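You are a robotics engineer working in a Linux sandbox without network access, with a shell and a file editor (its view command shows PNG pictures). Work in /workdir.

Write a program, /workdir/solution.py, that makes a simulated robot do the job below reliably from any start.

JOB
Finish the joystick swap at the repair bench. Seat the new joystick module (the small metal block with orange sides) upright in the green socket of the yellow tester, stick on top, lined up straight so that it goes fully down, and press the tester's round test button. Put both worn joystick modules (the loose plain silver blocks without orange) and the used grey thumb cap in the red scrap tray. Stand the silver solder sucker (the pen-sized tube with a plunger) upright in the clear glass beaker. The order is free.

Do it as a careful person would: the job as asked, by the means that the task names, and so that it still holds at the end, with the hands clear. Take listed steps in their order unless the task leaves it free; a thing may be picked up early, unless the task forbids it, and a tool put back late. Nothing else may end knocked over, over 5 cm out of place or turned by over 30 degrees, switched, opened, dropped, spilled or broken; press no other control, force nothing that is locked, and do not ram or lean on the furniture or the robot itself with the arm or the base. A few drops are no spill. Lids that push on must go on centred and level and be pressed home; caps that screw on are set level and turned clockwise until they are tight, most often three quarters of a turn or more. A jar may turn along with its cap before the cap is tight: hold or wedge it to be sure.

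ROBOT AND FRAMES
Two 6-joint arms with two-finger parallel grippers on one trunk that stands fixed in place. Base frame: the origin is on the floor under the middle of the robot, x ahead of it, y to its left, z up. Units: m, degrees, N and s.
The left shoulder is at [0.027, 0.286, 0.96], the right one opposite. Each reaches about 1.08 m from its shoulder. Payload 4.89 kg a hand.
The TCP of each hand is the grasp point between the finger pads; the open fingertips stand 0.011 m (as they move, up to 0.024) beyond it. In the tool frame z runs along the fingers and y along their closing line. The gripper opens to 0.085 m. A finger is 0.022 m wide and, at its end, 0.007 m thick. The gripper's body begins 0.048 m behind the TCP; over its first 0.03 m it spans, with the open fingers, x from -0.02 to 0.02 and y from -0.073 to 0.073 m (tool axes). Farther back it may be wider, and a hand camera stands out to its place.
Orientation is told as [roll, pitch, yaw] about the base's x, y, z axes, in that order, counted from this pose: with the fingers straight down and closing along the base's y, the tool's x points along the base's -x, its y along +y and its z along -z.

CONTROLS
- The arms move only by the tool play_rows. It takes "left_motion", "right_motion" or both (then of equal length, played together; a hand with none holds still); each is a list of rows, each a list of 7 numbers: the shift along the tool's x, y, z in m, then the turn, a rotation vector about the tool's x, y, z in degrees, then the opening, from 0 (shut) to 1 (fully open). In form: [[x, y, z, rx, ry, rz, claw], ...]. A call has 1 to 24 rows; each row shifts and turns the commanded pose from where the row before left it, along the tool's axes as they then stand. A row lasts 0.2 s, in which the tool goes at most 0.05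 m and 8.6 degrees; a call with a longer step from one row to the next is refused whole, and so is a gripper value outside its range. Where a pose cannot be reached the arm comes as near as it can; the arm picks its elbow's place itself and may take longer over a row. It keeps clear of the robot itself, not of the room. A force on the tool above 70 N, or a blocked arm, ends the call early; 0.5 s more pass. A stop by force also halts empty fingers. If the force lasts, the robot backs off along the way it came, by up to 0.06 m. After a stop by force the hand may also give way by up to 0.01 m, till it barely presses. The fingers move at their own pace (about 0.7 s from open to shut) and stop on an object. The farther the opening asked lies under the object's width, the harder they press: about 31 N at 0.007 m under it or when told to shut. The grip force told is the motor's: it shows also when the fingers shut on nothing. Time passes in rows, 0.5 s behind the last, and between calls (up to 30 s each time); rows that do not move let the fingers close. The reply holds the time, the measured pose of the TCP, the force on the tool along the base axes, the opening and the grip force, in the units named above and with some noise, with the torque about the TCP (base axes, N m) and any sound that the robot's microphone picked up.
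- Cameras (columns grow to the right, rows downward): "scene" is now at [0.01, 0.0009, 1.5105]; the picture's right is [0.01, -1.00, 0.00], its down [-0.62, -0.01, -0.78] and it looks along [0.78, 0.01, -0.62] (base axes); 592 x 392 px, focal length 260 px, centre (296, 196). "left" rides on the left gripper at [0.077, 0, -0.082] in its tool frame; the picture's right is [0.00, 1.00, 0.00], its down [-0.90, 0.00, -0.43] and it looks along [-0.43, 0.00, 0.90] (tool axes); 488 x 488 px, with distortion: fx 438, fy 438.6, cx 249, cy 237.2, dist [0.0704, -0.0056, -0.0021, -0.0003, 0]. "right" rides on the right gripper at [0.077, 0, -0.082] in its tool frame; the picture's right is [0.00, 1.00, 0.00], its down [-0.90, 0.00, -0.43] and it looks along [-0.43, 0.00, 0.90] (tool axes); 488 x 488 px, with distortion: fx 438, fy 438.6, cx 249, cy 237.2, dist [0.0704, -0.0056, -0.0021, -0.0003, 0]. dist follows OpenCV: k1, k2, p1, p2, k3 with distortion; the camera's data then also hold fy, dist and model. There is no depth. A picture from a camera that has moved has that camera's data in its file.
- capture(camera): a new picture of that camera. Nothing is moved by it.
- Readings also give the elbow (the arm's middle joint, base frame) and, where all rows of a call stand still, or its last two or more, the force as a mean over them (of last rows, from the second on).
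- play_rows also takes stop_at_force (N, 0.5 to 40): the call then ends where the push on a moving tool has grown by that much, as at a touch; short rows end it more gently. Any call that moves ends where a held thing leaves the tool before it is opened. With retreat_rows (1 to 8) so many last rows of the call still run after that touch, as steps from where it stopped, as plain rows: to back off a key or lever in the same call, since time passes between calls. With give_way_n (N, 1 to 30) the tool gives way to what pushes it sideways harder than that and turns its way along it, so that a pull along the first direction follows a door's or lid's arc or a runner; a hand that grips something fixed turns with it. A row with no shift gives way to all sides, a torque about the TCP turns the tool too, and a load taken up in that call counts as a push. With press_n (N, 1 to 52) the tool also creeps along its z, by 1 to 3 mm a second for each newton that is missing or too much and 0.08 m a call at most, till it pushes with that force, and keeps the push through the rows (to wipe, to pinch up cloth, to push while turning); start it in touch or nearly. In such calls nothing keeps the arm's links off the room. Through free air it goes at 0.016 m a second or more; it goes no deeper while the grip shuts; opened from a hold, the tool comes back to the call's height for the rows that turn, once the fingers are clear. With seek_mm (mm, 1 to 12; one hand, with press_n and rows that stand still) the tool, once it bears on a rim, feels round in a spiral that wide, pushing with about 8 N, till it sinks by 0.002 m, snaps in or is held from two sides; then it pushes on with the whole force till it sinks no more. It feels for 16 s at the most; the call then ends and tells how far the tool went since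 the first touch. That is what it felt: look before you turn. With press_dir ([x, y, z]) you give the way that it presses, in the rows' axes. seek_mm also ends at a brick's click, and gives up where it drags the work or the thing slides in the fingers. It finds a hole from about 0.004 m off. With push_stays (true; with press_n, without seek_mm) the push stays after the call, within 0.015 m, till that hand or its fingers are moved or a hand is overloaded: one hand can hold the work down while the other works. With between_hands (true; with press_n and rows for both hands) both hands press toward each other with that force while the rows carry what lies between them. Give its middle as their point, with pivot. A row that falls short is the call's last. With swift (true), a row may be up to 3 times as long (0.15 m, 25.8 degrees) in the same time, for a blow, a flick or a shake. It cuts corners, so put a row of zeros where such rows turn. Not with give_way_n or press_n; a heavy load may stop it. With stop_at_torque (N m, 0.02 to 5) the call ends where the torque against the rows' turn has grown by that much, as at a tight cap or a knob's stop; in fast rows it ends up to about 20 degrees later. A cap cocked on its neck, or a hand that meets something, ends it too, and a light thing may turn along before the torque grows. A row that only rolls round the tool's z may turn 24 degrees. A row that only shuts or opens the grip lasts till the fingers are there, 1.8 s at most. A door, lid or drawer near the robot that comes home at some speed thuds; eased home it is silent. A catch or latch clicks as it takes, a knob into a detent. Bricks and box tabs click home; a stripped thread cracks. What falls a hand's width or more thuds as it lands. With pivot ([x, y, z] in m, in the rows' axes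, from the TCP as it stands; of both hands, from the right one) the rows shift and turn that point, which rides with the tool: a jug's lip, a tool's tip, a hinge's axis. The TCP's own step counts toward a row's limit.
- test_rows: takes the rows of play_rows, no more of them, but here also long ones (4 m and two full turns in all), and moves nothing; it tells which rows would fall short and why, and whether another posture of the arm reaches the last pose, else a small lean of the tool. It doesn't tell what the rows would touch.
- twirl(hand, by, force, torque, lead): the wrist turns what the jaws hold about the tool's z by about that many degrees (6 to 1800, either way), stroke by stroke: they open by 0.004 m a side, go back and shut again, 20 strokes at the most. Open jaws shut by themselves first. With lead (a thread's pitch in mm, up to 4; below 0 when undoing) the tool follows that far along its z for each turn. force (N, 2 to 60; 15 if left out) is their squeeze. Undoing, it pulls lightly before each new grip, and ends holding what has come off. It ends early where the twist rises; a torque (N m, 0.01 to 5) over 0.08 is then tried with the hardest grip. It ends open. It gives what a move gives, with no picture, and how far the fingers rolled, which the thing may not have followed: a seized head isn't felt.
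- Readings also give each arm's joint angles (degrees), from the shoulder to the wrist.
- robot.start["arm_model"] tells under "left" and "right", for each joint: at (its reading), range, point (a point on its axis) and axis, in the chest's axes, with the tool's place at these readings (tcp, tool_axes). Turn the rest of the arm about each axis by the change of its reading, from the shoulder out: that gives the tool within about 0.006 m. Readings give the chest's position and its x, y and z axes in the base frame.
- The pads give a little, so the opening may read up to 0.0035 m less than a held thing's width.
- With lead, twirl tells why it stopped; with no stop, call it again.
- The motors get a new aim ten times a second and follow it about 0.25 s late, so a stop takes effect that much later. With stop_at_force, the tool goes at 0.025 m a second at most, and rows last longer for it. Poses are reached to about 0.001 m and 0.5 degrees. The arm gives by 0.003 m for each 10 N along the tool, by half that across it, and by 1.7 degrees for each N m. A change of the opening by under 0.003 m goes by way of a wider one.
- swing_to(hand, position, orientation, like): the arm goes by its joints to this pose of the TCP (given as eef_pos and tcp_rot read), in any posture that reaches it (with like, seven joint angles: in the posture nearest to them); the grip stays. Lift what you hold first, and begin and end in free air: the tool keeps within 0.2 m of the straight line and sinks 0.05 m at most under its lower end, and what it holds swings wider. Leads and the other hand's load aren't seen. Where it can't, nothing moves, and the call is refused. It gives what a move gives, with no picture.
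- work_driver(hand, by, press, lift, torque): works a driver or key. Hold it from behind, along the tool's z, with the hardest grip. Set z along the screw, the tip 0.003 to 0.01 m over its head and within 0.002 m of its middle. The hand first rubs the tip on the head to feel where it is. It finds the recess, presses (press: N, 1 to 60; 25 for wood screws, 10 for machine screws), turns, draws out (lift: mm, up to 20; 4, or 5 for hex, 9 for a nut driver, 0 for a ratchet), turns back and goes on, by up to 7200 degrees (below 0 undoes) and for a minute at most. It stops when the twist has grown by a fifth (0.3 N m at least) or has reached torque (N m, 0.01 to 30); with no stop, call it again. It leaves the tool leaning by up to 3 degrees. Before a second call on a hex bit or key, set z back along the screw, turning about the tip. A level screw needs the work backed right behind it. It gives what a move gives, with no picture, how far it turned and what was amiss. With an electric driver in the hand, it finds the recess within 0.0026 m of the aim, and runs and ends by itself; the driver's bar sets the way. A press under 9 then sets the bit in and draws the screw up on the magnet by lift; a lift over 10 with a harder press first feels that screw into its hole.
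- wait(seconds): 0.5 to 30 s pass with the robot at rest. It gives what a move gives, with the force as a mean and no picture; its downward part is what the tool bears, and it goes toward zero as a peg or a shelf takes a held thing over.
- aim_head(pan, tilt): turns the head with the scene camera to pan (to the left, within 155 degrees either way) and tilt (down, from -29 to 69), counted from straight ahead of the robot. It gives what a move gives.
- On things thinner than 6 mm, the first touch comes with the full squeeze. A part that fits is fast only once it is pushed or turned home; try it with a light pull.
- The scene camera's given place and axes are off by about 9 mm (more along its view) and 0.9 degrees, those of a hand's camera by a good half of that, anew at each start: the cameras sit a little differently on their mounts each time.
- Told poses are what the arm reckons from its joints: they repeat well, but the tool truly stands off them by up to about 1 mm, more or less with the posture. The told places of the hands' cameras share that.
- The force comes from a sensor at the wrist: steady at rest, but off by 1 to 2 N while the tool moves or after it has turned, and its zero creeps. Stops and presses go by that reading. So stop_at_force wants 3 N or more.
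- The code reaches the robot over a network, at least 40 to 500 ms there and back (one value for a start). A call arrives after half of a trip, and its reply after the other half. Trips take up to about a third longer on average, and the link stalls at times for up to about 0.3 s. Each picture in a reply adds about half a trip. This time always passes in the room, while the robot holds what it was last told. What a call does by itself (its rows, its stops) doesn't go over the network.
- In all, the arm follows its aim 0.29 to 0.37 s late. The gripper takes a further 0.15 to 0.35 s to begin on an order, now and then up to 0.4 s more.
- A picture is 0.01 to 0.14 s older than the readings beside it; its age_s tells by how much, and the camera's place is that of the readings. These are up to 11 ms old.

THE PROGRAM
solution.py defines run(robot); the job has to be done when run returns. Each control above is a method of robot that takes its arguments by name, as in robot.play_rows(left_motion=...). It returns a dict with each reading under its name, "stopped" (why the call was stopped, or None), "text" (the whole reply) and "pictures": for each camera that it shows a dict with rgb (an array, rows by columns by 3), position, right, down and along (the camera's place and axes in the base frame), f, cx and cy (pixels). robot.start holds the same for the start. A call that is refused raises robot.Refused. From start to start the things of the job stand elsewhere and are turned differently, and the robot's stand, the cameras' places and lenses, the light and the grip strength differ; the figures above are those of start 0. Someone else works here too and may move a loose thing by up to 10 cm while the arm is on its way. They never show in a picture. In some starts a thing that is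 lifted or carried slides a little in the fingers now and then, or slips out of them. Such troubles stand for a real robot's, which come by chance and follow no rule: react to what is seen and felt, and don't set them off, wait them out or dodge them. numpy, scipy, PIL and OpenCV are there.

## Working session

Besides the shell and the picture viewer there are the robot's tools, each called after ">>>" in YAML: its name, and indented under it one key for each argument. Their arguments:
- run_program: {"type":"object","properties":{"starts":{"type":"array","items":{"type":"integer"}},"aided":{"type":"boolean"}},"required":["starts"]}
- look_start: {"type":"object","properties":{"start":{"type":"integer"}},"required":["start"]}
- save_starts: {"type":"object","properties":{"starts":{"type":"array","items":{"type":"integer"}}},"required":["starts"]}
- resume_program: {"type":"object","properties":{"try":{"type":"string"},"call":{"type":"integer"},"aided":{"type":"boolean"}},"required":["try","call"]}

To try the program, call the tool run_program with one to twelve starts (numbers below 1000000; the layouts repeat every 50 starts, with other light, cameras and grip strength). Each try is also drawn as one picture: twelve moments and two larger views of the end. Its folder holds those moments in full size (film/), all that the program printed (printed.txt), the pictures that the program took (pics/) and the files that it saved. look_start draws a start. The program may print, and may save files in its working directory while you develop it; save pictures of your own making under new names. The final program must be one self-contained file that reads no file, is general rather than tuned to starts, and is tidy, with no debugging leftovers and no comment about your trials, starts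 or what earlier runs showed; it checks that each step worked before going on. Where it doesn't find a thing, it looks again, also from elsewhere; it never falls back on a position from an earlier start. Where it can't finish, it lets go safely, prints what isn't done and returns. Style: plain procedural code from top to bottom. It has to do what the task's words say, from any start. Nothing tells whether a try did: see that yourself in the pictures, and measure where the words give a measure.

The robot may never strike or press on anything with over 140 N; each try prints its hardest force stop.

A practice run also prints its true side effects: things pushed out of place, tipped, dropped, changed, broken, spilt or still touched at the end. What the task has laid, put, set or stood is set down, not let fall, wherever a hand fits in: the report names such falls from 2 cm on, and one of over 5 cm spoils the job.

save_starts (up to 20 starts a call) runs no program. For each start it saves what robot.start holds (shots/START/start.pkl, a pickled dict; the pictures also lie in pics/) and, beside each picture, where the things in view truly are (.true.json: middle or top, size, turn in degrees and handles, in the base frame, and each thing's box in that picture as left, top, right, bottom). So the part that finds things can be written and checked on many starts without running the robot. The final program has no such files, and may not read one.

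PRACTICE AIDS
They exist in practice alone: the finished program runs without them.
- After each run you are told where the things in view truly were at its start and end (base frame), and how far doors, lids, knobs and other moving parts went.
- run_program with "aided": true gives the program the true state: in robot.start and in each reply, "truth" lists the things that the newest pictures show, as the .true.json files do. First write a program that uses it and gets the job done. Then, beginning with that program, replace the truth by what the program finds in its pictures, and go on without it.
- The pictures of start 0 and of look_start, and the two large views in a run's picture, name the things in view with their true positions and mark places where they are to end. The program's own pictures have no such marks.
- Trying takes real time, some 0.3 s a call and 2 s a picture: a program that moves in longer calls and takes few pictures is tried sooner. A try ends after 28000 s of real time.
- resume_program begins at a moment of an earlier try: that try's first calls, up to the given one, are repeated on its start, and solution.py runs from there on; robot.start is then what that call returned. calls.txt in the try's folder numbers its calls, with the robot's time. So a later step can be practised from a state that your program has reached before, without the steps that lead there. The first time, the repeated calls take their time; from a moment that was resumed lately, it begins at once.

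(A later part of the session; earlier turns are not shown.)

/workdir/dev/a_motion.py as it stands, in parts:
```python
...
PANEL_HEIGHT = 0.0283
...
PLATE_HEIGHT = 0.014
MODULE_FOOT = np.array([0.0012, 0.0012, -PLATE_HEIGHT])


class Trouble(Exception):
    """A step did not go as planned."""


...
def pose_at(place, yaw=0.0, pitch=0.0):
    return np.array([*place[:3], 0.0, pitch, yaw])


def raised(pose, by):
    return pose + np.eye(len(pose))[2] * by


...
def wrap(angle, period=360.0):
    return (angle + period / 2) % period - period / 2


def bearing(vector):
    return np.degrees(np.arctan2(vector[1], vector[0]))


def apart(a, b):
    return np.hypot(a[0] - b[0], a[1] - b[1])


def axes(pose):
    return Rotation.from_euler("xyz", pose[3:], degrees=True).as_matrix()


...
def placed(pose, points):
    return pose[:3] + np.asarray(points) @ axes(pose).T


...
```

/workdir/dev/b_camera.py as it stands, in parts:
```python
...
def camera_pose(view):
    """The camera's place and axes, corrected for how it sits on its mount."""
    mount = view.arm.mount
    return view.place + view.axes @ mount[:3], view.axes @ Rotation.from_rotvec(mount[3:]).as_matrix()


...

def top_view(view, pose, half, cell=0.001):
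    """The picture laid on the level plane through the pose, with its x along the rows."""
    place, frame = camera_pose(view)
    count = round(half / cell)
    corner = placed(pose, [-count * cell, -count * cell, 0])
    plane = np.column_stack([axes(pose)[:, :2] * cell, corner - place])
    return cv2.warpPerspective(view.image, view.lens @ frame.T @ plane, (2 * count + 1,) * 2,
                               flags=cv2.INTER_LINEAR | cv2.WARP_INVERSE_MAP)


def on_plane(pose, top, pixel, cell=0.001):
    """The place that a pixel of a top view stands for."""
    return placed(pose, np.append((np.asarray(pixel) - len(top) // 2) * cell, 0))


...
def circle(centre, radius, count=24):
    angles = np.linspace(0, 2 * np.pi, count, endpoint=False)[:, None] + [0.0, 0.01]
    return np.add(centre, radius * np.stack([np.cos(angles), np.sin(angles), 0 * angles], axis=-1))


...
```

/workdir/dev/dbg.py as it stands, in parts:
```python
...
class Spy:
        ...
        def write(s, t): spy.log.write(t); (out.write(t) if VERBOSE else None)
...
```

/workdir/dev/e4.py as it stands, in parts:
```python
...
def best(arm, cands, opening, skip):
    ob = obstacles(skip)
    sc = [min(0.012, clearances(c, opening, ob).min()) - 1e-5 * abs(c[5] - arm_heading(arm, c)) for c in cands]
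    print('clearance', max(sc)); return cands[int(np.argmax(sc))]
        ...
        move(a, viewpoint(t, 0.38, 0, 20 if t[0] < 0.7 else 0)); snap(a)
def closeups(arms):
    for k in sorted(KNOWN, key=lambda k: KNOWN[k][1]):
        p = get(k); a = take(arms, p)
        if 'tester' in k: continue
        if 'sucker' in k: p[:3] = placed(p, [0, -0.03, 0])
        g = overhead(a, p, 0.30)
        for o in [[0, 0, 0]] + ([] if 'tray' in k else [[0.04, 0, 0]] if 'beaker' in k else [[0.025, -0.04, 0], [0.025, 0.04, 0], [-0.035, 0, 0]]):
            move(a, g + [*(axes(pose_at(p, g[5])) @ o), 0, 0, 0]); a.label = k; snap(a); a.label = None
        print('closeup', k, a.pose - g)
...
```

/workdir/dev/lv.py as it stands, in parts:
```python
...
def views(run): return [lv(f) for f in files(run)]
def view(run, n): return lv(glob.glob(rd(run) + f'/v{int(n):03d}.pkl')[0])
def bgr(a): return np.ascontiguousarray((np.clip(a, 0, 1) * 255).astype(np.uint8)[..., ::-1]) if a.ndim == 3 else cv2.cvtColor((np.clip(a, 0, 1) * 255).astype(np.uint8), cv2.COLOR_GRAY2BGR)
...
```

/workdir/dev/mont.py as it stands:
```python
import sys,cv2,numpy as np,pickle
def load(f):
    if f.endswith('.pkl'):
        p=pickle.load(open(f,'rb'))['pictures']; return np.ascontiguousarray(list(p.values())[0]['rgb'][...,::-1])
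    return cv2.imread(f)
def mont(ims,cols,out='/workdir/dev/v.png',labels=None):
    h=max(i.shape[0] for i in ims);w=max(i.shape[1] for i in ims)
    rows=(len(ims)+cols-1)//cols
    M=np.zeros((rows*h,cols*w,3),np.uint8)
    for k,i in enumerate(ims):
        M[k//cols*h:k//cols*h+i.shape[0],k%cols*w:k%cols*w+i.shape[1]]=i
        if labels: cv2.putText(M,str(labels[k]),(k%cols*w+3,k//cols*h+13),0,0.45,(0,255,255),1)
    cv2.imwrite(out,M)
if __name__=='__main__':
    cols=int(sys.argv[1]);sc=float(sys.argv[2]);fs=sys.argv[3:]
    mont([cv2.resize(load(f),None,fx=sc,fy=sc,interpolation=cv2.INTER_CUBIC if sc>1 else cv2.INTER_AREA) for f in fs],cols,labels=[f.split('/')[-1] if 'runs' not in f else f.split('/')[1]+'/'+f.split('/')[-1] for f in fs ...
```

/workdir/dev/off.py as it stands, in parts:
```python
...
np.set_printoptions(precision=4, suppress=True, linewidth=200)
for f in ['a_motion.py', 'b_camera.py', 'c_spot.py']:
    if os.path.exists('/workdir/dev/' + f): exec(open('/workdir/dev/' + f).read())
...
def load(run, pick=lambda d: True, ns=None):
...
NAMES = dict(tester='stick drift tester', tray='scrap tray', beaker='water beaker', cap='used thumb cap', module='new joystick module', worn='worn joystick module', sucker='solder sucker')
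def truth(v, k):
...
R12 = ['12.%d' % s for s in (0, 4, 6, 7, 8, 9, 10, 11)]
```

View /workdir/dev/v.png

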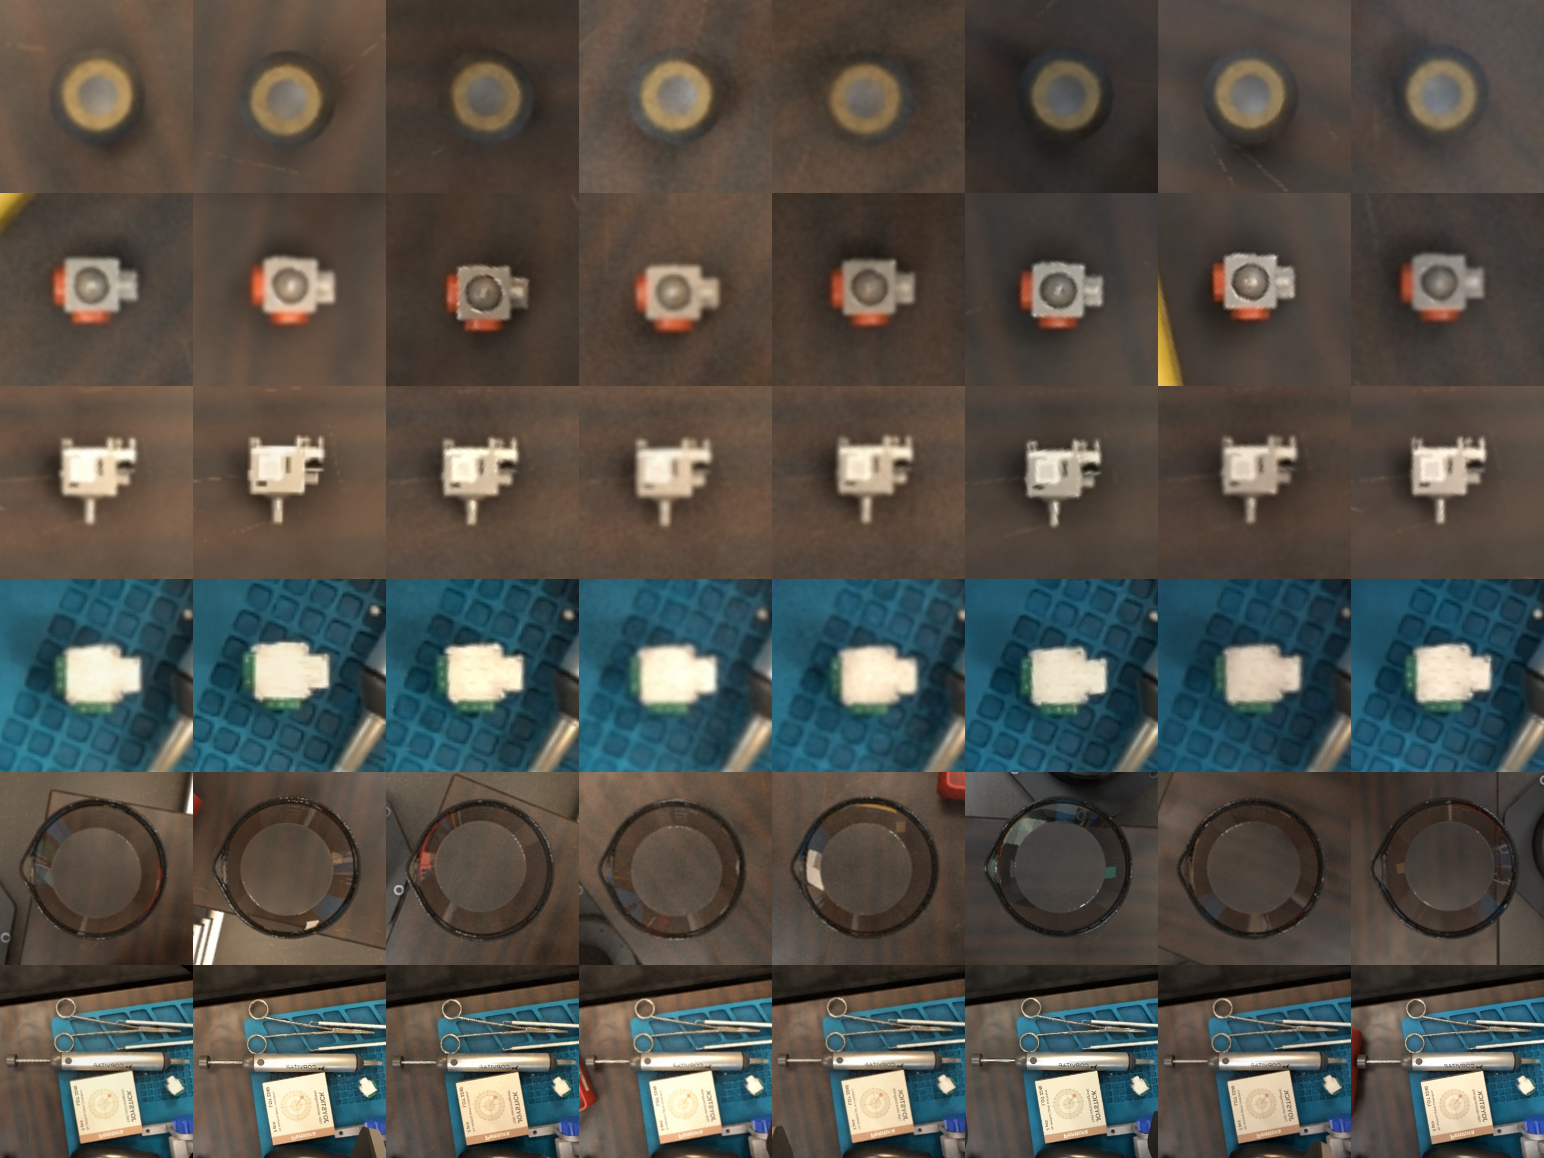

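```bash
cd /workdir/dev && cat > c_spot.py <<'E'
# ---------------------------------------------------------------- finding things
# Each spot function searches a square around a place on the bench in one view.
# It returns finds, each with a pose and a score that is 1 where the find is barely credible.

def colour_mask(top, hue, spread, saturation, value=0.2):
    h, s, v = cv2.split(cv2.cvtColor(cv2.GaussianBlur(top[..., :3], None, 0.6), cv2.COLOR_RGB2HSV))
    return (np.abs(wrap(h - hue)) < spread) & (s > saturation) & (v > value)


def red(top):
    return colour_mask(top, 4, 16, 0.52, 0.15)


def whiteness(top):
    return np.log(top[..., :3].min(axis=2) + 0.1)


def disc(radius):
    return cv2.getStructuringElement(cv2.MORPH_ELLIPSE, (2 * radius + 1,) * 2)


def blobs(mask, top, least, most):
    """The pixels of each blob of a fitting area that lies wholly in the picture."""
    labels, _ = ndimage.label(ndimage.binary_fill_holes(mask), np.ones((3, 3)))
    cut = set(labels[~ndimage.binary_erosion(top[..., 3] > 0.99, iterations=3)])
    for label, area in enumerate(np.bincount(labels.ravel())):
        if label and least < area < most and label not in cut:
            yield np.argwhere(labels == label)[:, ::-1]


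def boxed(plane, top, pixels):
    """The smallest box around the pixels: its pose, with x along it, its length and its width."""
    centre, sides, angle = cv2.minAreaRect(pixels)
    pose = pose_at(on_plane(plane, top, centre), plane[5] + angle + 90 * (sides[0] < sides[1]))
    return pose, (max(sides) + 0.5) / 1000, (min(sides) + 0.5) / 1000


def best_ring(plane, top, image, radii, contrast):
    """The place that is most fully ringed by a bright line between two darker ones."""
    image = np.where(top[..., 3] > 0.99, cv2.GaussianBlur(image, None, 0.6), np.nan)
    shares = []
    for x, y, _ in circle([0, 0, 0], 1.0, 32)[:, 0]:
        inner, line, outer = (cv2.warpAffine(image, np.array([[1, 0, -r * x], [0, 1, -r * y]]), image.shape,
                                             borderValue=np.nan) for r in radii)
        shares.append(np.nan_to_num(np.clip((line - np.maximum(inner, outer)) / contrast, -0.5, 1)))
    _, share, _, pixel = cv2.minMaxLoc(cv2.GaussianBlur(np.mean(shares, axis=0), None, 0.5))
    return pose_at(on_plane(plane, top, pixel)), share


def best_match(view, plane, half, cell, yaws, feature, patches):
    """The pose at which a pattern of patches (x from, x to, y from, y to, value) fits best."""
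    spans = np.round(np.array([patch[:4] for patch in patches]) / cell).astype(int)
    corner = spans[0, ::2]
    pattern = np.zeros((*(spans[0, 1::2] - corner)[::-1], np.size(patches[0][4])), np.float32)
    for (x0, x1, y0, y1), patch in zip(spans - np.repeat(corner, 2), patches):
        pattern[y0:y1, x0:x1] = patch[4]
    matches = []
    for yaw in yaws:
        turned = pose_at(plane, yaw)
        top = top_view(view, turned, half, cell)
        image = feature(top).astype(np.float32)
        image[top[..., 3] < 0.99] = cv2.mean(image, (top[..., 3] > 0.99).astype(np.uint8))[:pattern.shape[2]]
        _, score, _, pixel = cv2.minMaxLoc(cv2.matchTemplate(image, pattern, cv2.TM_CCOEFF_NORMED))
        matches.append((pose_at(on_plane(turned, top, pixel - corner - 0.5, cell), yaw), score))
    return max(matches, key=lambda match: match[1])


def spot_tester(view, place, half):
    plane = raised(place, PANEL_HEIGHT)
    top = top_view(view, plane, half)
    green = colour_mask(top, 155, 30, 0.35)
    for pixels in blobs(colour_mask(top, 44, 14, 0.5, 0.3), top, 8000, 18000):
        socket = pixels[green[pixels[:, 1], pixels[:, 0]]]
        if len(socket) > 150:
            pose, _, _ = boxed(plane, top, pixels)
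            socket = on_plane(plane, top, cv2.minAreaRect(socket)[0])
            pose[5] += 180 * (abs(wrap(bearing(pose[:3] - socket) - pose[5])) > 90)
            yield Find(pose, 2.0)


def spot_tray(view, place, half):
    plane = raised(place, TRAY_SIZE[2])
    top = top_view(view, plane, half)
    mask = cv2.morphologyEx(red(top).astype(np.uint8), cv2.MORPH_OPEN, disc(2))
    for pixels in blobs(mask, top, 6500, 14000):
        pose, length, width = boxed(plane, top, pixels)
        yield Find(pose, 2 - (abs(length - TRAY_SIZE[0]) + abs(width - TRAY_SIZE[1])) / 0.04)


def spot_cap(view, place, half):
    plane = raised(place, CAP_HEIGHT)
    top = top_view(view, plane, half)
    tan = np.log((top[..., 1] + 0.03) / (top[..., 2] + 0.03))
    pose, share = best_ring(plane, top, tan, (2, 6.8, 10.8), 0.12)
    yield Find(pose, share / 0.5)


def spot_beaker(view, place, half):
    plane = raised(place, BEAKER_HEIGHT - 0.001)
    top = top_view(view, plane, half)
    darkness = -np.log(top[..., :3].mean(axis=2) + 0.03)
    pose, share = best_ring(plane, top, darkness, (31.5, 34.3, 37), 0.1)
    yield Find(pose, share / 0.4)


def spot_blocks(view, place, half):
    """Bright blocks of a module's size, each with the amount of orange beside it."""
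    plane = raised(place, PLATE_HEIGHT)
    top = top_view(view, plane, half)
    white = whiteness(top)
    smooth = np.where(top[..., 3] > 0.99, cv2.morphologyEx(white, cv2.MORPH_CLOSE, disc(2)), 0)
    mask = white - cv2.morphologyEx(smooth, cv2.MORPH_OPEN, disc(13)) > 0.25
    mask = cv2.morphologyEx(mask.astype(np.uint8), cv2.MORPH_CLOSE, disc(1))
    orange = np.zeros(mask.shape, bool)
    for pixels in blobs(colour_mask(top, 12, 13, 0.5, 0.4), top, 3, 400):
        orange[pixels[:, 1], pixels[:, 0]] = True
    for pixels in blobs(mask, top, 100, 560):
        pose, length, width = boxed(plane, top, pixels)
        if 0.012 < width and 0.016 < length < 0.032 and len(pixels) > 0.45e6 * length * width:
            outside = np.ones(mask.shape, np.uint8)
            outside[pixels[:, 1], pixels[:, 0]] = 0
            gap = cv2.distanceTransform(outside, cv2.DIST_L2, 3)
            contrast = white[gap == 0].mean() - np.percentile(white[(gap > 2) & (gap < 8)], 75)
            find = Find(pose, contrast / 0.25)
            find.info = (len(pixels), round(length * 1000), round(width * 1000), orange[gap < 4].sum())
            yield find, orange[gap < 4].sum()


def spot_worn(view, place, half):
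    return (find for find, orange in spot_blocks(view, place, half) if orange < 8)


def spot_module(view, place, half):
    return (find for find, orange in spot_blocks(view, place, half) if orange >= 8)


def spot_sucker(view, place, half):
    patches = [(-0.13, 0.068, -0.013, 0.013, 0.0), (-0.062, 0.054, -0.009, 0.009, 1.0),
               (-0.116, -0.078, -0.002, 0.002, 1.0)]
    pose, _ = best_match(view, raised(place, 0.013), half + 0.05, 0.002, range(0, 360, 4), whiteness, patches)
    pose, score = best_match(view, pose, 0.14, 0.001, pose[5] + np.arange(-3, 3.1, 0.5), whiteness, patches)
    yield Find(pose, score / 0.5)


E
python3 - <<'E'
s=open('a_motion.py').read()
s=s.replace("MODULE_FOOT =","TRAY_SIZE = (0.104, 0.096, 0.034)\nCAP_HEIGHT = 0.019\nBEAKER_HEIGHT = 0.095\nMODULE_FOOT =")
s=s.replace("class Trouble","def Find(pose, score):\n    return SimpleNamespace(pose=pose, score=score)\n\n\nclass Trouble")
open('a_motion.py','w').write(s)
E
cat > ev.py <<'E'
from off import *
def gaze(v):
    p,f=camera_pose(v); return pose_at(p+f[:,2]*(0.85-p[2])/f[2,2])
kinds=sys.argv[1].split(','); runs=sys.argv[2:] or R12
res={k:dict(tp=[],fp=[],miss=[],seen={},close=[],t=0) for k in kinds}
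for r in runs:
    V=list(load(r,lambda d:'survey' in d['stack'] or 'closeups' in d['stack']))
    labs=set(); W=[]
    for v in V:
        if v.label=='' or v.label not in labs: W.append(v); labs.add(v.label)
    for k in kinds:
        T=[]
        for v in V:
            for p in truth(v,k):
                if all(apart(p,q)>0.005 for q in T): T.append(p)
        R=res[k]
        for i in range(len(T)): R['seen'][(r,i)]=0
        for v in W:
            t0=time.time(); F=list(globals()['spot_'+k](v,gaze(v),0.24)); R['t']+=(time.time()-t0)/len(W)/len(runs)
            for f in F:
                i=int(np.argmin([apart(f.pose,p) for p in T])); d=apart(f.pose,T[i])
                if d<0.012:
                    R['tp'].append((f.score,d))
                    if v.label=='': R['seen'][(r,i)]=max(R['seen'][(r,i)],f.score)
                    if NAMES[k] in v.label and apart(gaze(v),T[i])<0.05: R['close'].append((round(f.score,2),*(axes(T[i]).T@(f.pose-T[i])[:3]*1000)[:2].round(1).tolist(),round(wrap(f.pose[5]-T[i][5]),1),*map(int,getattr(f,'info',()))))
                else: R['fp'].append((round(f.score,2),v.tag,f.pose[:2].round(3).tolist(),*map(int,getattr(f,'info',()))))
for k in kinds:
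    R=res[k]; print('==',k,'t',round(R['t'],2),'best survey score',np.round(sorted(R['seen'].values()),2))
    print(' close',' '.join(str([round(float(x),2) for x in c]).replace(' ','') for c in R['close'])); print(' fp',len([f for f in R['fp'] if f[0]>1]),' '.join(str((round(float(f[0]),2),)+f[1:]).replace(' ','') for f in sorted(R['fp'],reverse=True)[:6]))
E
python3 ev.py tester,tray,cap,beaker,module,worn,sucker
```

```text
== tester t 0.03 best survey score [0. 0. 0. 0. 2. 2. 2. 2.]
 close 
 fp 0 
== tray t 0.03 best survey score [0.   1.73 1.74 1.79 1.81 1.82 1.84 1.84]
 close [1.88,1.1,-0.7,-0.0] [1.84,0.4,1.0,-0.0] [1.89,-0.0,-1.4,0.3] [1.86,1.0,-0.7,-0.7] [1.84,0.6,-0.4,179.8] [1.92,0.9,0.2,0.7] [1.88,0.5,0.2,179.7] [1.89,0.3,0.4,-179.3]
 fp 0 
== cap t 0.11 best survey score [1.94 1.95 1.95 1.96 1.97 1.97 1.97 1.97]
 close [2.0,0.2,-0.6,-18.0] [1.97,-0.6,0.1,18.0] [1.98,0.6,-0.8,-88.0] [1.98,1.2,-0.4,27.0] [1.98,-1.0,0.0,-120.0] [1.98,1.4,0.6,128.0] [1.97,-1.0,-0.7,110.0] [2.0,-1.6,-0.3,138.0]
 fp 13 (1.42,'12.9/58',[0.407,-0.051]) (1.19,'12.11/7',[0.899,0.309]) (1.16,'12.0/42',[0.391,-0.217]) (1.14,'12.6/7',[0.897,0.308]) (1.13,'12.10/7',[0.896,0.308]) (1.12,'12.10/16',[0.46,0.146])
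== beaker t 0.11 best survey score [1.07 1.31 1.36 1.49 1.6  1.6  1.68 1.75]
 close [1.05,-0.6,0.9,10.0] [1.61,0.1,-0.1,-167.0] [1.24,-0.7,1.1,22.0] [0.89,-0.4,0.9,-37.0] [1.31,-0.9,-0.2,2.0] [1.16,-0.3,-0.7,93.0] [1.07,-0.4,0.4,-67.0] [1.19,-0.2,0.1,-180.0]
 fp 1 (1.06,'12.11/12',[0.291,-0.163]) (0.99,'12.0/10',[0.294,0.003]) (0.86,'12.11/3',[0.288,0.195]) (0.85,'12.9/3',[0.29,0.189]) (0.85,'12.6/3',[0.291,0.186]) (0.84,'12.0/3',[0.29,0.19])
== module t 0.08 best survey score [2.14 2.24 2.26 2.26 2.27 2.32 2.33 2.48]
 close [2.2,0.0,-0.2,-2.0,243.0,21.0,16.0,54.0] [2.31,2.4,-0.1,2.7,249.0,19.0,16.0,67.0] [1.95,1.6,1.8,-172.0,243.0,20.0,16.0,49.0] [2.14,0.9,1.3,179.1,242.0,21.0,16.0,55.0] [2.13,2.5,0.4,-1.0,250.0,18.0,16.0,57.0] [2.18,0.9,1.3,-171.6,242.0,20.0,17.0,46.0] [2.09,1.1,-1.0,-179.0,238.0,18.0,17.0,47.0] [1.97,-0.2,-0.9,-174.4,245.0,19.0,16.0,40.0]
 fp 0 
== worn t 0.08 best survey score [2.51 2.53 2.6  2.65 2.73 2.77 2.78 2.82 3.54 3.83 3.93 3.97 4.05 4.05 4.1  4.14]
 close [4.02,1.1,0.7,173.0,345.0,23.0,19.0,0.0] [2.68,0.4,-0.2,-90.0,254.0,22.0,20.0,0.0] [4.09,-0.2,0.0,177.4,331.0,23.0,18.0,0.0] [2.54,-0.7,-0.8,-90.0,257.0,22.0,18.0,0.0] [4.27,2.1,-1.2,161.0,347.0,27.0,20.0,0.0] [2.9,-0.7,-0.3,-90.0,236.0,20.0,20.0,0.0] [4.12,0.3,0.8,177.4,354.0,24.0,19.0,0.0] [2.67,-0.1,-0.2,-90.0,259.0,22.0,18.0,0.0] [4.15,2.7,1.0,174.3,338.0,24.0,19.0,0.0] [2.71,1.8,-0.4,-90.0,253.0,22.0,18.0,0.0] [4.48,1.2,1.0,-174.4,326.0,23.0,18.0,0.0] [2.65,0.5,0.6,90.0,249.0,22.0,18.0,0.0] [4.47,1.5,0.7,177.4,324.0,22.0,18.0,0.0] [2.79,1.2,-1.1,-90.0,246.0,22.0,18.0,0.0] [4.52,1.3,0.0,177.4,332.0,24.0,18.0,0.0] [2.62,0.4,-0.8,-90.0,252.0,22.0,18.0,0.0]
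 fp 76 (4.46,'12.9/16',[0.822,-0.078],171,17,16,0) (4.11,'12.8/16',[0.764,-0.023],185,17,16,0) (3.59,'12.7/16',[0.766,0.033],189,21,13,0) (3.57,'12.9/18',[0.809,-0.06],179,23,14,0) (3.44,'12.11/16',[0.823,0.03],191,22,15,0) (3.25,'12.6/16',[0.822,0.034],191,21,17,0)
== sucker t 0.77 best survey score [1.55 1.62 1.62 1.65 1.65 1.66 1.67 1.67]
 close [1.54,-4.3,-1.7,0.0] [1.56,-4.4,0.3,-0.5] [1.6,-4.5,-1.2,-0.5] [1.53,-5.7,-2.5,-0.5]
 fp 93 (1.58,'12.9/42',[0.796,-0.236]) (1.58,'12.4/48',[0.795,-0.185]) (1.58,'12.11/44',[0.795,-0.136]) (1.58,'12.10/46',[0.794,-0.137]) (1.57,'12.8/18',[0.745,-0.187]) (1.56,'12.6/54',[0.792,-0.136])
```

```bash
cd /workdir/dev && python3 - <<'E'
from off import *
P=[];S=[];ims=[]
for r in R12:
    v=next(load(r,lambda d:'beaker' in d['label'])); p=truth(v,'beaker')[0]; p[2]=0.85
    p=next(spot_beaker(v,p,0.06)).pose
    t=top_view(v,p,0.048,0.00025); g=np.log(t[...,:3].mean(2)+0.03)
    pol=cv2.warpPolar(g,(192,180),(192,192),192,cv2.INTER_LINEAR); P.append(np.median(pol-pol[:,160:170].mean(1,keepdims=True),0)[112:160:2])
    if len(ims)<4: ims.append(bgr(t[...,:3]*1.6))
    v=next(load(r,lambda d:'sucker' in d['label'])); p=truth(v,'sucker')[0]
    S.append(top_view(v,p,0.14,0.00025)[560-96:560+96])
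print(np.arange(28,40,.5)); print(np.mean(P,0).round(2))
M=np.mean(S,0)
w=whiteness(M); print('along',dict(zip(range(-132,84,4),w[96-24:96+24].mean(0)[560-528:560+336:16].round(1).tolist())).items().__repr__().replace('0000','')[:0])
print('along',' '.join('%d:%.1f'%(x,w[96-24:96+24,560+4*x].mean()) for x in range(-84,80,4)))
print('across',' '.join('%d:%.2f'%(y,w[96+4*y,560-200:560+160].mean()) for y in range(-14,15)))
out=np.zeros((385+192*3,1540,3),np.uint8); out[:385]=np.hstack(ims)
for i,s in enumerate([M,S[0],S[5]]): out[385+192*i:385+192*(i+1),:1121]=bgr(s[...,:3])
for x in range(-130,90,10): cv2.line(out,(560+4*x,385),(560+4*x,395+10*(x%50==0)),(0,255,255))
cv2.imwrite('v.png',out)
E
```

```text
[28.  28.5 29.  29.5 30.  30.5 31.  31.5 32.  32.5 33.  33.5 34.  34.5 35.  35.5 36.  36.5 37.  37.5 38.  38.5 39.  39.5]
[-0.26 -0.26 -0.25 -0.25 -0.24 -0.23 -0.23 -0.3  -0.51 -0.71 -0.72 -0.69 -0.66 -0.5  -0.31 -0.14 -0.05 -0.02 -0.01 -0.01 -0.   -0.   -0.   -0.  ]
along 
along -84:-0.9 -80:-0.9 -76:-1.0 -72:-0.7 -68:-0.8 -64:-0.7 -60:-0.3 -56:-0.6 -52:-0.2 -48:-0.1 -44:-0.1 -40:-0.0 -36:-0.0 -32:-0.0 -28:-0.1 -24:-0.0 -20:-0.0 -16:-0.1 -12:-0.1 -8:-0.1 -4:-0.2 0:-0.2 4:-0.2 8:-0.2 12:-0.3 16:-0.2 20:-0.2 24:-0.2 28:-0.3 32:-0.3 36:-0.3 40:-0.4 44:-0.4 48:-0.6 52:-1.1 56:-1.2 60:-1.0 64:-1.1 68:-1.1 72:-1.1 76:-1.1
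across -14:-1.12 -13:-1.30 -12:-1.35 -11:-1.15 -10:-0.82 -9:-0.66 -8:-0.57 -7:-0.48 -6:-0.32 -5:-0.17 -4:-0.06 -3:-0.01 -2:-0.02 -1:-0.06 0:-0.11 1:-0.14 2:-0.17 3:-0.18 4:-0.21 5:-0.34 6:-0.49 7:-0.63 8:-0.74 9:-0.85 10:-1.16 11:-1.36 12:-1.46 13:-1.31 14:-1.16
```

View /workdir/dev/v.png

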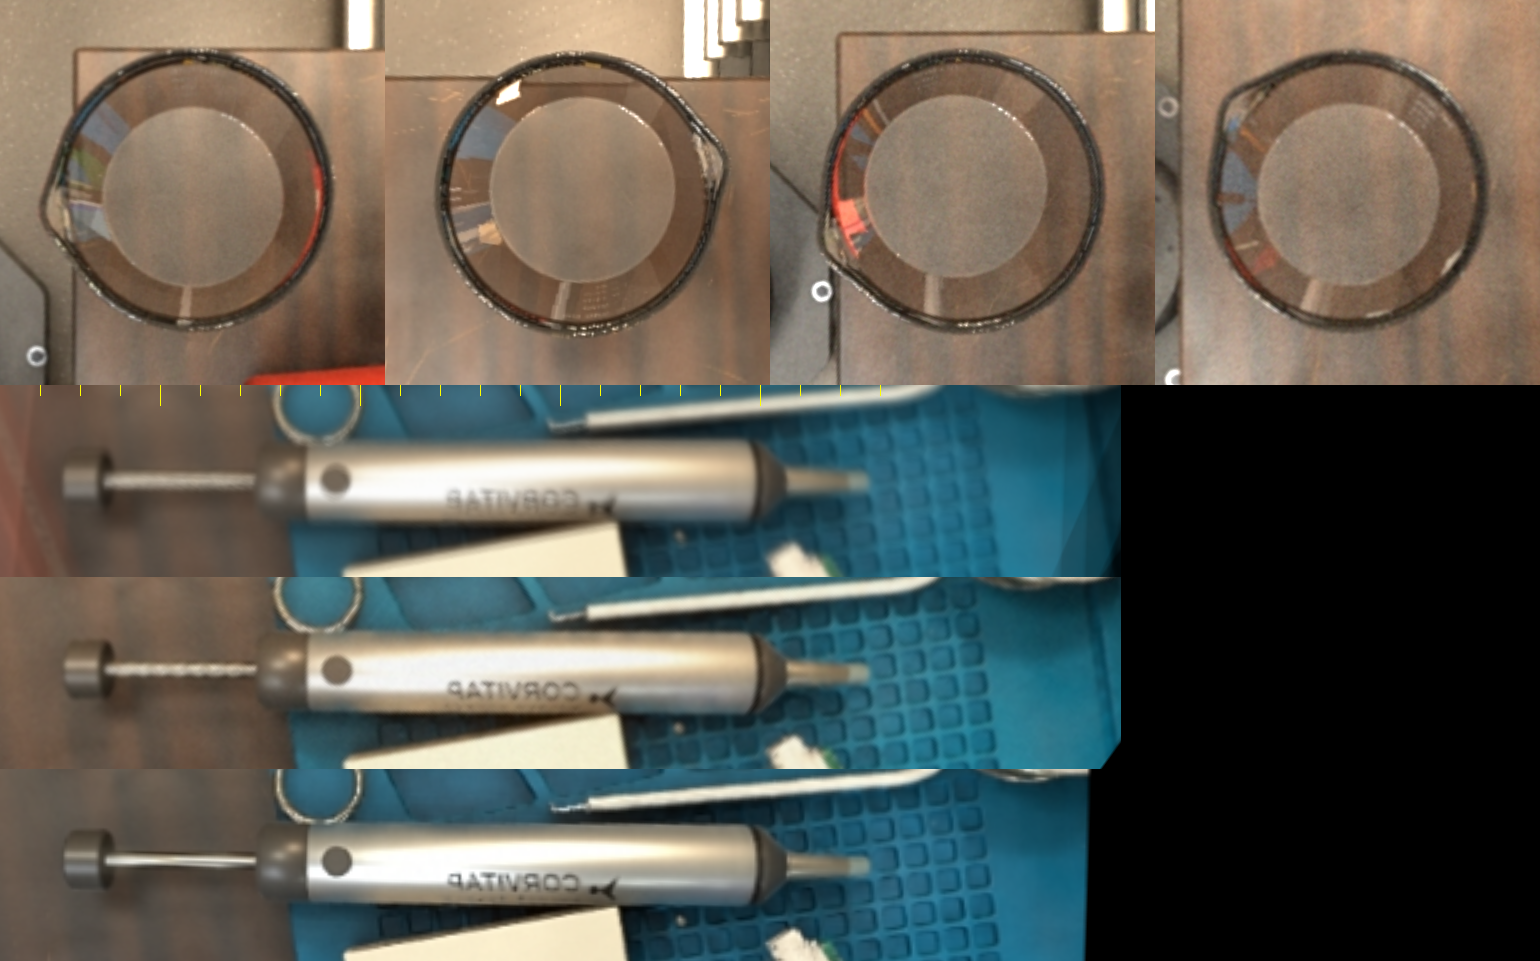

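```bash
cd /workdir/dev && python3 - <<'E'
s=open('c_spot.py').read()
s=s.replace("(31.5, 34.3, 37), 0.1)","(30, 33.3, 36.8), 0.15)").replace("share / 0.4)","share / 0.5)").replace("0.12)\n    yield Find(pose, share / 0.5)","0.12)\n    yield Find(pose, share / 0.75)")
s=s.replace("""[(-0.13, 0.068, -0.013, 0.013, 0.0), (-0.062, 0.054, -0.009, 0.009, 1.0),
               (-0.116, -0.078, -0.002, 0.002, 1.0)]""","""[(-0.124, 0.06, -0.014, 0.014, 0.0), (-0.063, 0.048, -0.01, 0.01, 1.0),
               (-0.113, -0.076, -0.002, 0.002, 1.0)]""")
s=s.replace("half + 0.05, 0.002","half + 0.08, 0.002")
open('c_spot.py','w').write(s)
E
python3 ev.py beaker,sucker; python3 - <<'E'
from off import *
def gaze(v):
    p,f=camera_pose(v); return pose_at(p+f[:,2]*(0.85-p[2])/f[2,2])
ims=[];L=[]
for r in R12:
    V=list(load(r,lambda d:'survey' in d['stack'] or 'closeups' in d['stack'])); T=sum([truth(v,'worn') for v in V],[])
    for v in V[:8]+V[8::4]:
        for f in spot_worn(v,gaze(v),0.24):
            if min(apart(f.pose,p) for p in T)>0.012 and f.score>1.3: ims.append((f.score,bgr(top_view(v,f.pose,0.03,0.0005)[...,:3])))
ims.sort(key=lambda a:-a[0]); print(len(ims))
mont([i[1] for i in ims[:65]],13,labels=['%.1f'%i[0] for i in ims])
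E
```

```text
== beaker t 0.12 best survey score [1.14 1.15 1.15 1.18 1.18 1.41 1.44 1.66]
 close [1.74,0.4,1.1,10.0] [1.78,0.1,-0.1,-167.0] [1.75,0.6,0.5,22.0] [1.74,-0.4,0.9,-37.0] [1.8,0.1,-0.2,2.0] [1.6,-0.3,-0.7,93.0] [1.77,-0.4,0.4,-67.0] [1.71,-0.2,0.1,-180.0]
 fp 0 (0.78,'12.11/12',[0.292,-0.164]) (0.75,'12.0/10',[0.295,0.003]) (0.69,'12.9/3',[0.291,0.19]) (0.68,'12.0/3',[0.291,0.19]) (0.64,'12.9/12',[0.291,-0.166]) (0.64,'12.11/3',[0.289,0.195])
== sucker t 0.88 best survey score [0.   1.57 1.62 1.65 1.67 1.68 1.69 1.69]
 close 
 fp 106 (1.65,'12.7/18',[0.744,-0.135]) (1.63,'12.11/18',[0.795,-0.135]) (1.62,'12.4/48',[0.792,-0.184]) (1.62,'12.10/18',[0.795,-0.136]) (1.61,'12.7/45',[0.743,-0.135]) (1.61,'12.11/44',[0.792,-0.135])
63
```

View /workdir/dev/v.png

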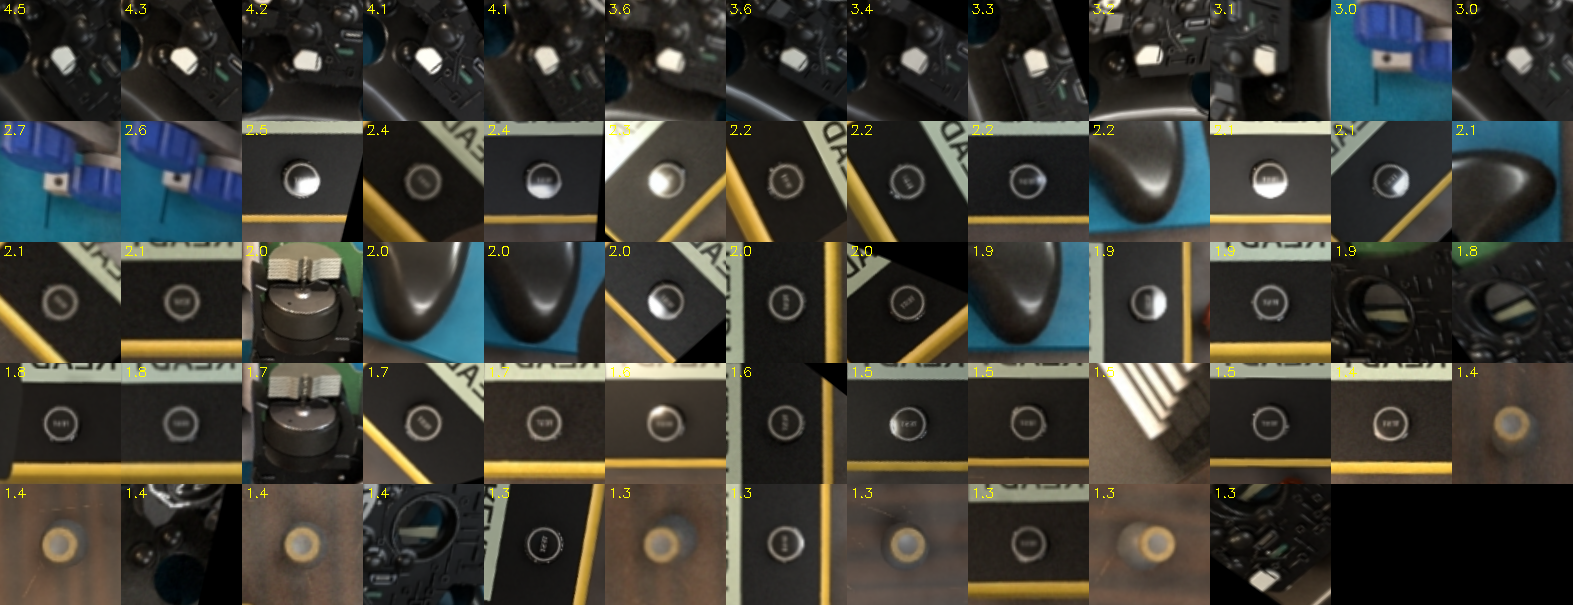

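```bash
cd /workdir/dev && python3 - <<'E'
s=open('c_spot.py').read()
i,j=s.index('def best_match'),s.index('def spot_tester'); s=s[:i]+s[j:]
i=s.index('def spot_sucker'); s=s[:i]+'''def spot_sucker(view, place, half):
    """Match a bright barrel with a thin bright rod behind it, first coarsely and then finely."""
    patches = [(-0.063, 0.048, 0, 0.009, 1.0), (-0.063, 0.048, 0.011, 0.015, -0.7),
               (-0.112, -0.078, 0, 0.0015, 0.4), (-0.112, -0.078, 0.004, 0.009, -0.4),
               (-0.071, -0.065, 0, 0.009, -0.15), (0.05, 0.056, 0, 0.009, -0.15)]
    pose = raised(place, 0.013)
    for span, cell, turns in [(half + 0.08, 0.002, np.arange(0, 360, 3)), (0.14, 0.001, np.arange(-3, 3.1, 0.5))]:
        top = top_view(view, pose, span, cell)
        image = np.clip(standing_out(top, cell) / 0.4, 0, 1)
        count = round(0.115 / cell)
        y, x = np.mgrid[-count:count + 1, -count:count + 1] * cell
        pattern = np.zeros(x.shape)
        for back, front, inner, outer, weight in patches:
            patch = (back <= x) & (x <= front) & (inner <= abs(y)) & (abs(y) <= outer)
            pattern += weight * patch / patch.sum()
        matches = []
        for turn in turns:
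            kernel = ndimage.rotate(pattern, -turn, reshape=False, order=1)
            _, fit, _, pixel = cv2.minMaxLoc(cv2.filter2D(image, -1, kernel, borderType=cv2.BORDER_CONSTANT))
            matches.append((fit, pixel, turn))
        fit, pixel, turn = max(matches)
        pose = pose_at(on_plane(pose, top, pixel, cell), pose[5] + turn)
    yield Find(pose, fit / 0.7)


def relief(views, place, half=0.11):
    """Points on the things around a place, each at the height where the views agree best."""
    heights = np.arange(0, 0.135, 0.002)
    costs = []
    for height in heights:
        tops = np.array([top_view(view, raised(place, height), half) for view in views])
        seen = (tops[..., 3:] > 0.99).astype(np.float32)
        count = seen.sum(axis=0)
        colours = np.log(tops[..., :3] + 0.1)
        mean = (colours * seen).sum(axis=0) / np.maximum(count, 1)
        spread = np.sqrt(((colours - mean) ** 2 * seen).sum(axis=0) / np.maximum(count - 1, 1)).mean(axis=2)
        costs.append(cv2.blur(np.where(count[..., 0] > 2, np.minimum(spread, 0.25), 0.25), (7, 7)))
    costs = np.array(costs)
    best = costs.argmin(axis=0)
    rivals = np.where(np.abs(np.arange(len(heights))[:, None, None] - best) > 6, costs, 1).min(axis=0)
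    sure = costs.min(axis=0) < 0.7 * rivals - 0.005
    return heights[best], sure


'''
s=s.replace('''def blobs(''','''def standing_out(top, cell=0.001):
    """How much whiter than their surroundings the narrow things are."""
    white = whiteness(top)
    smooth = np.where(top[..., 3] > 0.99, cv2.morphologyEx(white, cv2.MORPH_CLOSE, disc(round(0.002 / cell))), 0)
    return white - cv2.morphologyEx(smooth, cv2.MORPH_OPEN, disc(round(0.014 / cell)))


def blobs(''')
s=s.replace('''    smooth = np.where(top[..., 3] > 0.99, cv2.morphologyEx(white, cv2.MORPH_CLOSE, disc(2)), 0)
    mask = white - cv2.morphologyEx(smooth, cv2.MORPH_OPEN, disc(13)) > 0.25
    mask = cv2.morphologyEx(mask.astype(np.uint8), cv2.MORPH_CLOSE, disc(1))''','''    mask = cv2.morphologyEx(np.uint8(standing_out(top) > 0.25), cv2.MORPH_CLOSE, disc(1))''')
open('c_spot.py','w').write(s)
E
python3 ev.py sucker; cat > rl.py <<'E'
from off import *
ims=[]
for r in ['12.0','12.7','12.9']:
  for k,lab in [('worn','0.021'),('sucker','sucker'),('cap','cap'),('module','new')]:
    V=list(load(r,lambda d:lab in d['label'])); p=min(truth(V[0],k),key=lambda p:apart(p,V[0].place)); 
    if k=='sucker': p[:3]=placed(p,[-0.04,0,0])
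    p=pose_at([p[0],p[1],0.85])
    t=time.time(); H,sure=relief(V,p); print(r,k,round(time.time()-t,2),np.percentile(H[105:116,105:116],[10,50,90]),sure[105:116,105:116].mean().round(2))
    c=cv2.applyColorMap(np.uint8(np.sqrt(H/0.135)*255),cv2.COLORMAP_TURBO); c[~sure]=128
    ims+=[bgr(top_view(V[0],p,0.11)[...,:3]),c]
mont(ims,8)
E
python3 rl.py
```

```text
== sucker t 0.92 best survey score [1.39 1.39 1.41 1.5  1.5  1.56 1.57 1.64]
 close [1.5,0.7,-0.5,0.5] [1.5,-0.3,1.6,0.5] [1.47,0.6,1.6,0.5] [1.47,0.3,-0.2,0.0] [1.48,-0.4,-0.6,0.5] [1.39,0.8,-0.0,1.0] [1.48,-0.5,-1.0,-0.5] [1.44,0.6,-0.3,0.0]
 fp 19 (1.3,'12.7/18',[0.737,-0.135]) (1.29,'12.7/7',[1.085,0.062]) (1.28,'12.7/53',[0.743,-0.135]) (1.28,'12.6/7',[1.143,0.064]) (1.26,'12.10/7',[1.142,0.046]) (1.24,'12.11/7',[1.141,0.095])
12.0 worn 1.25 [0.02  0.024 0.028] 0.62
12.0 sucker 0.83 [0.018 0.02  0.02 ] 0.78
12.0 cap 0.88 [0.018 0.02  0.022] 0.85
12.0 module 1.07 [0.014 0.014 0.016] 0.96
12.7 worn 1.1 [0.02  0.024 0.028] 0.69
12.7 sucker 0.73 [0.018 0.018 0.02 ] 0.98
12.7 cap 1.06 [0.02  0.02  0.022] 1.0
12.7 module 0.96 [0.012 0.016 0.016] 0.53
12.9 worn 0.79 [0.022 0.024 0.026] 0.43
12.9 sucker 0.91 [0.02  0.02  0.022] 0.93
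12.9 cap 0.97 [0.018 0.02  0.02 ] 1.0
12.9 module 0.96 [0.014 0.014 0.016] 0.24
```

View /workdir/dev/v.png

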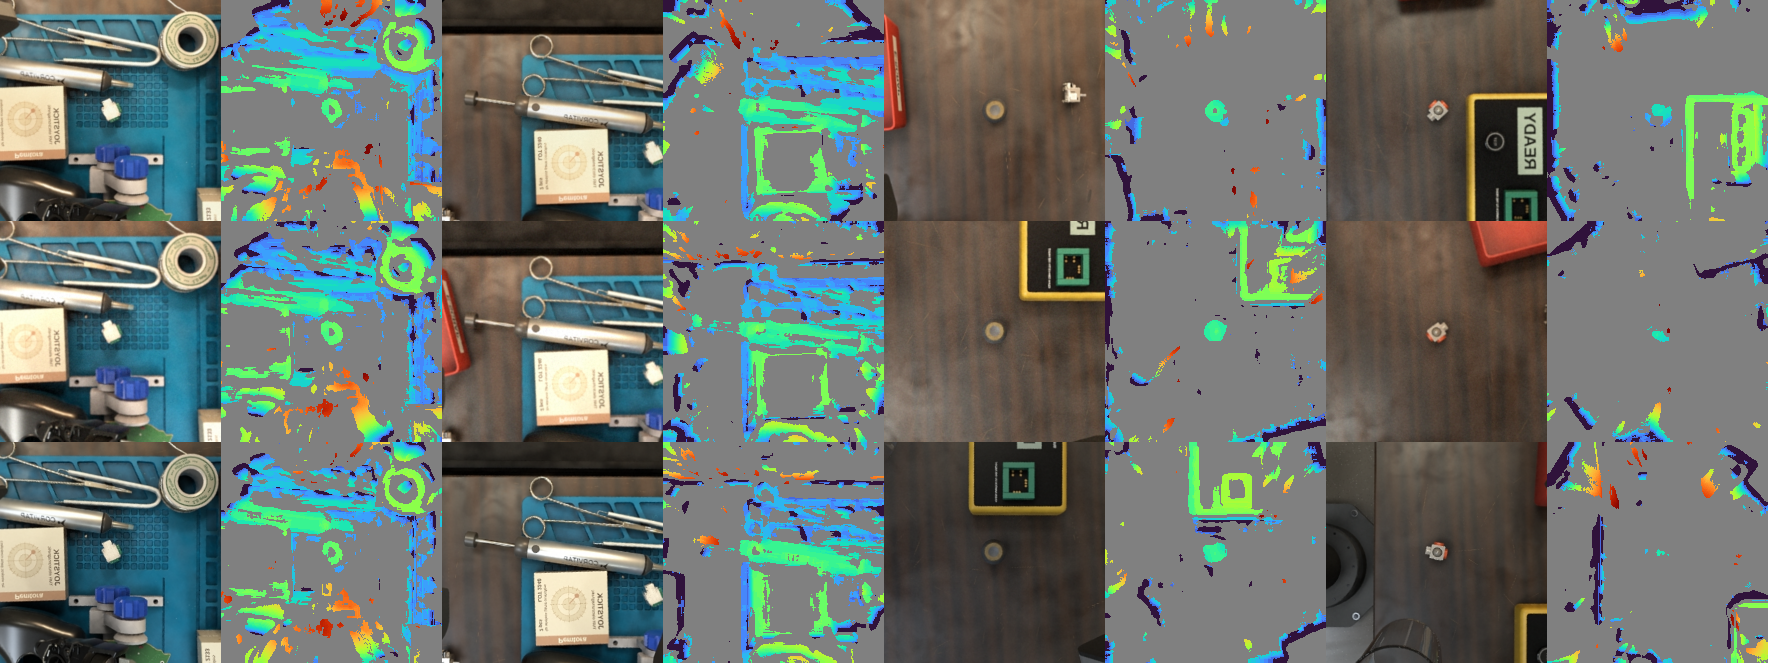

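```bash
cd /workdir/dev && python3 - <<'E'
s=open('b_camera.py').read()
i,j=s.index('def top_view'),s.index('def on_plane')
s=s[:i]+'''def plane_to_picture(view, pose):
    """The homography from x and y in the pose's frame to the picture."""
    place, frame = camera_pose(view)
    return view.lens @ frame.T @ np.column_stack([axes(pose)[:, :2], pose[:3] - place])


def top_view(view, pose, half, cell=0.001):
    """The picture laid on a square of the level plane around the pose."""
    count = round(half / cell)
    grid = np.array([[cell, 0, -count * cell], [0, cell, -count * cell], [0, 0, 1]])
    return cv2.warpPerspective(view.image, plane_to_picture(view, pose) @ grid, (2 * count + 1,) * 2,
                               flags=cv2.INTER_LINEAR | cv2.WARP_INVERSE_MAP)


'''+s[j:]
open('b_camera.py','w').write(s)
s=open('c_spot.py').read()
i=s.index('def relief'); s=s[:i]+'''def relief(views, place):
    """Points on the edges in the first view, each at the height where the other views agree with it."""
    def local(image):
        return cv2.GaussianBlur(image, None, 2.5)

    details = []
    for view in views:
        colours = np.log(cv2.GaussianBlur(view.image[..., :3], None, 0.8) + 0.1)
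        details.append(np.dstack([colours - local(colours), cv2.erode(view.image[..., 3], disc(8))]))
    first = details[0][..., :3]
    power = local((first ** 2).sum(axis=2))
    heights = np.arange(0, 0.135, 0.0015)
    fits = []
    for height in heights:
        to_plane = np.linalg.inv(plane_to_picture(views[0], raised(place, height)))
        likeness = []
        for view, detail in zip(views[1:], details[1:]):
            other = cv2.warpPerspective(detail, plane_to_picture(view, raised(place, height)) @ to_plane,
                                        power.shape[::-1], flags=cv2.INTER_LINEAR | cv2.WARP_INVERSE_MAP)
            shared, own = (local(np.einsum("ijk,ijk->ij", other[..., :3], image)) for image in (first, other[..., :3]))
            likeness.append(other[..., 3] * 2 * shared / (power + own + 0.001))
        fits.append((np.sum(likeness, axis=0) - np.min(likeness, axis=0)) / (len(likeness) - 1))
    rows, columns = np.nonzero(np.max(fits, axis=0) * details[0][..., 3] > 0.7)
    eye, frame = camera_pose(views[0])
    rays = np.column_stack([columns, rows, np.ones(len(rows))]) @ (frame @ np.linalg.inv(views[0].lens)).T
    drops = place[2] + heights[np.argmax(fits, axis=0)[rows, columns]] - eye[2]
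    return eye + rays * (drops / rays[:, 2])[:, None]


'''
open('c_spot.py','w').write(s)
E
cat > rl.py <<'E'
from off import *
ims=[]
def drawpts(P,p,half=0.14,cell=0.0015):
    n=round(half/cell); c=np.full((2*n+1,2*n+1),-1.0)
    ij=np.round((P[:,:2]-p[:2])/cell).astype(int)+n; ok=((ij>=0)&(ij<=2*n)).all(1)
    np.maximum.at(c,(ij[ok,1],ij[ok,0]),P[ok,2]-0.85)
    o=cv2.applyColorMap(np.uint8(np.sqrt(np.clip(c,0,.135)/0.135)*255),cv2.COLORMAP_TURBO); o[c<-0.5]=128; return o
if __name__=='__main__':
 for r in ['12.0','12.7','12.9']:
  for k,lab in [('worn','0.021'),('sucker','sucker'),('worn','0.019'),('module','new')]:
    V=list(load(r,lambda d:lab in d['label'])); p=min(truth(V[0],k),key=lambda p:apart(p,V[0].place)); 
    if k=='sucker': p[:3]=placed(p,[-0.04,0,0])
    p=pose_at([p[0],p[1],0.85])
    t=time.time(); P=relief(V,p); near=P[np.hypot(*(P[:,:2]-p[:2]).T)<0.011]; print(r,k,round(time.time()-t,2),len(P),len(near),np.percentile(near[:,2]-0.85,[10,50,90]))
    ims+=[bgr(top_view(V[0],p,0.14,0.0015)[...,:3]),drawpts(P,p)]
 mont(ims,8)
E
python3 rl.py
```

```text
12.0 worn 2.57 84853 940 [0.021  0.0225 0.024 ]
12.0 sucker 2.14 70096 943 [0.015 0.018 0.021]
12.0 worn 2.09 25605 908 [0.0075 0.0105 0.0135]
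12.0 module 2.41 27045 887 [0.0105 0.0135 0.015 ]
12.7 worn 2.37 78226 940 [0.0225 0.024  0.0255]
12.7 sucker 2.39 62019 790 [0.0075 0.0225 0.027 ]
12.7 worn 2.51 31725 888 [0.0075 0.012  0.015 ]
12.7 module 2.3 9437 905 [0.009  0.0135 0.0165]
12.9 worn 3.2 84659 857 [0.0225 0.024  0.0255]
12.9 sucker 2.99 70698 859 [0.0165 0.0195 0.0228]
12.9 worn 2.79 38147 841 [0.0105 0.0135 0.015 ]
12.9 module 2.65 15627 841 [0.009 0.015 0.018]
```

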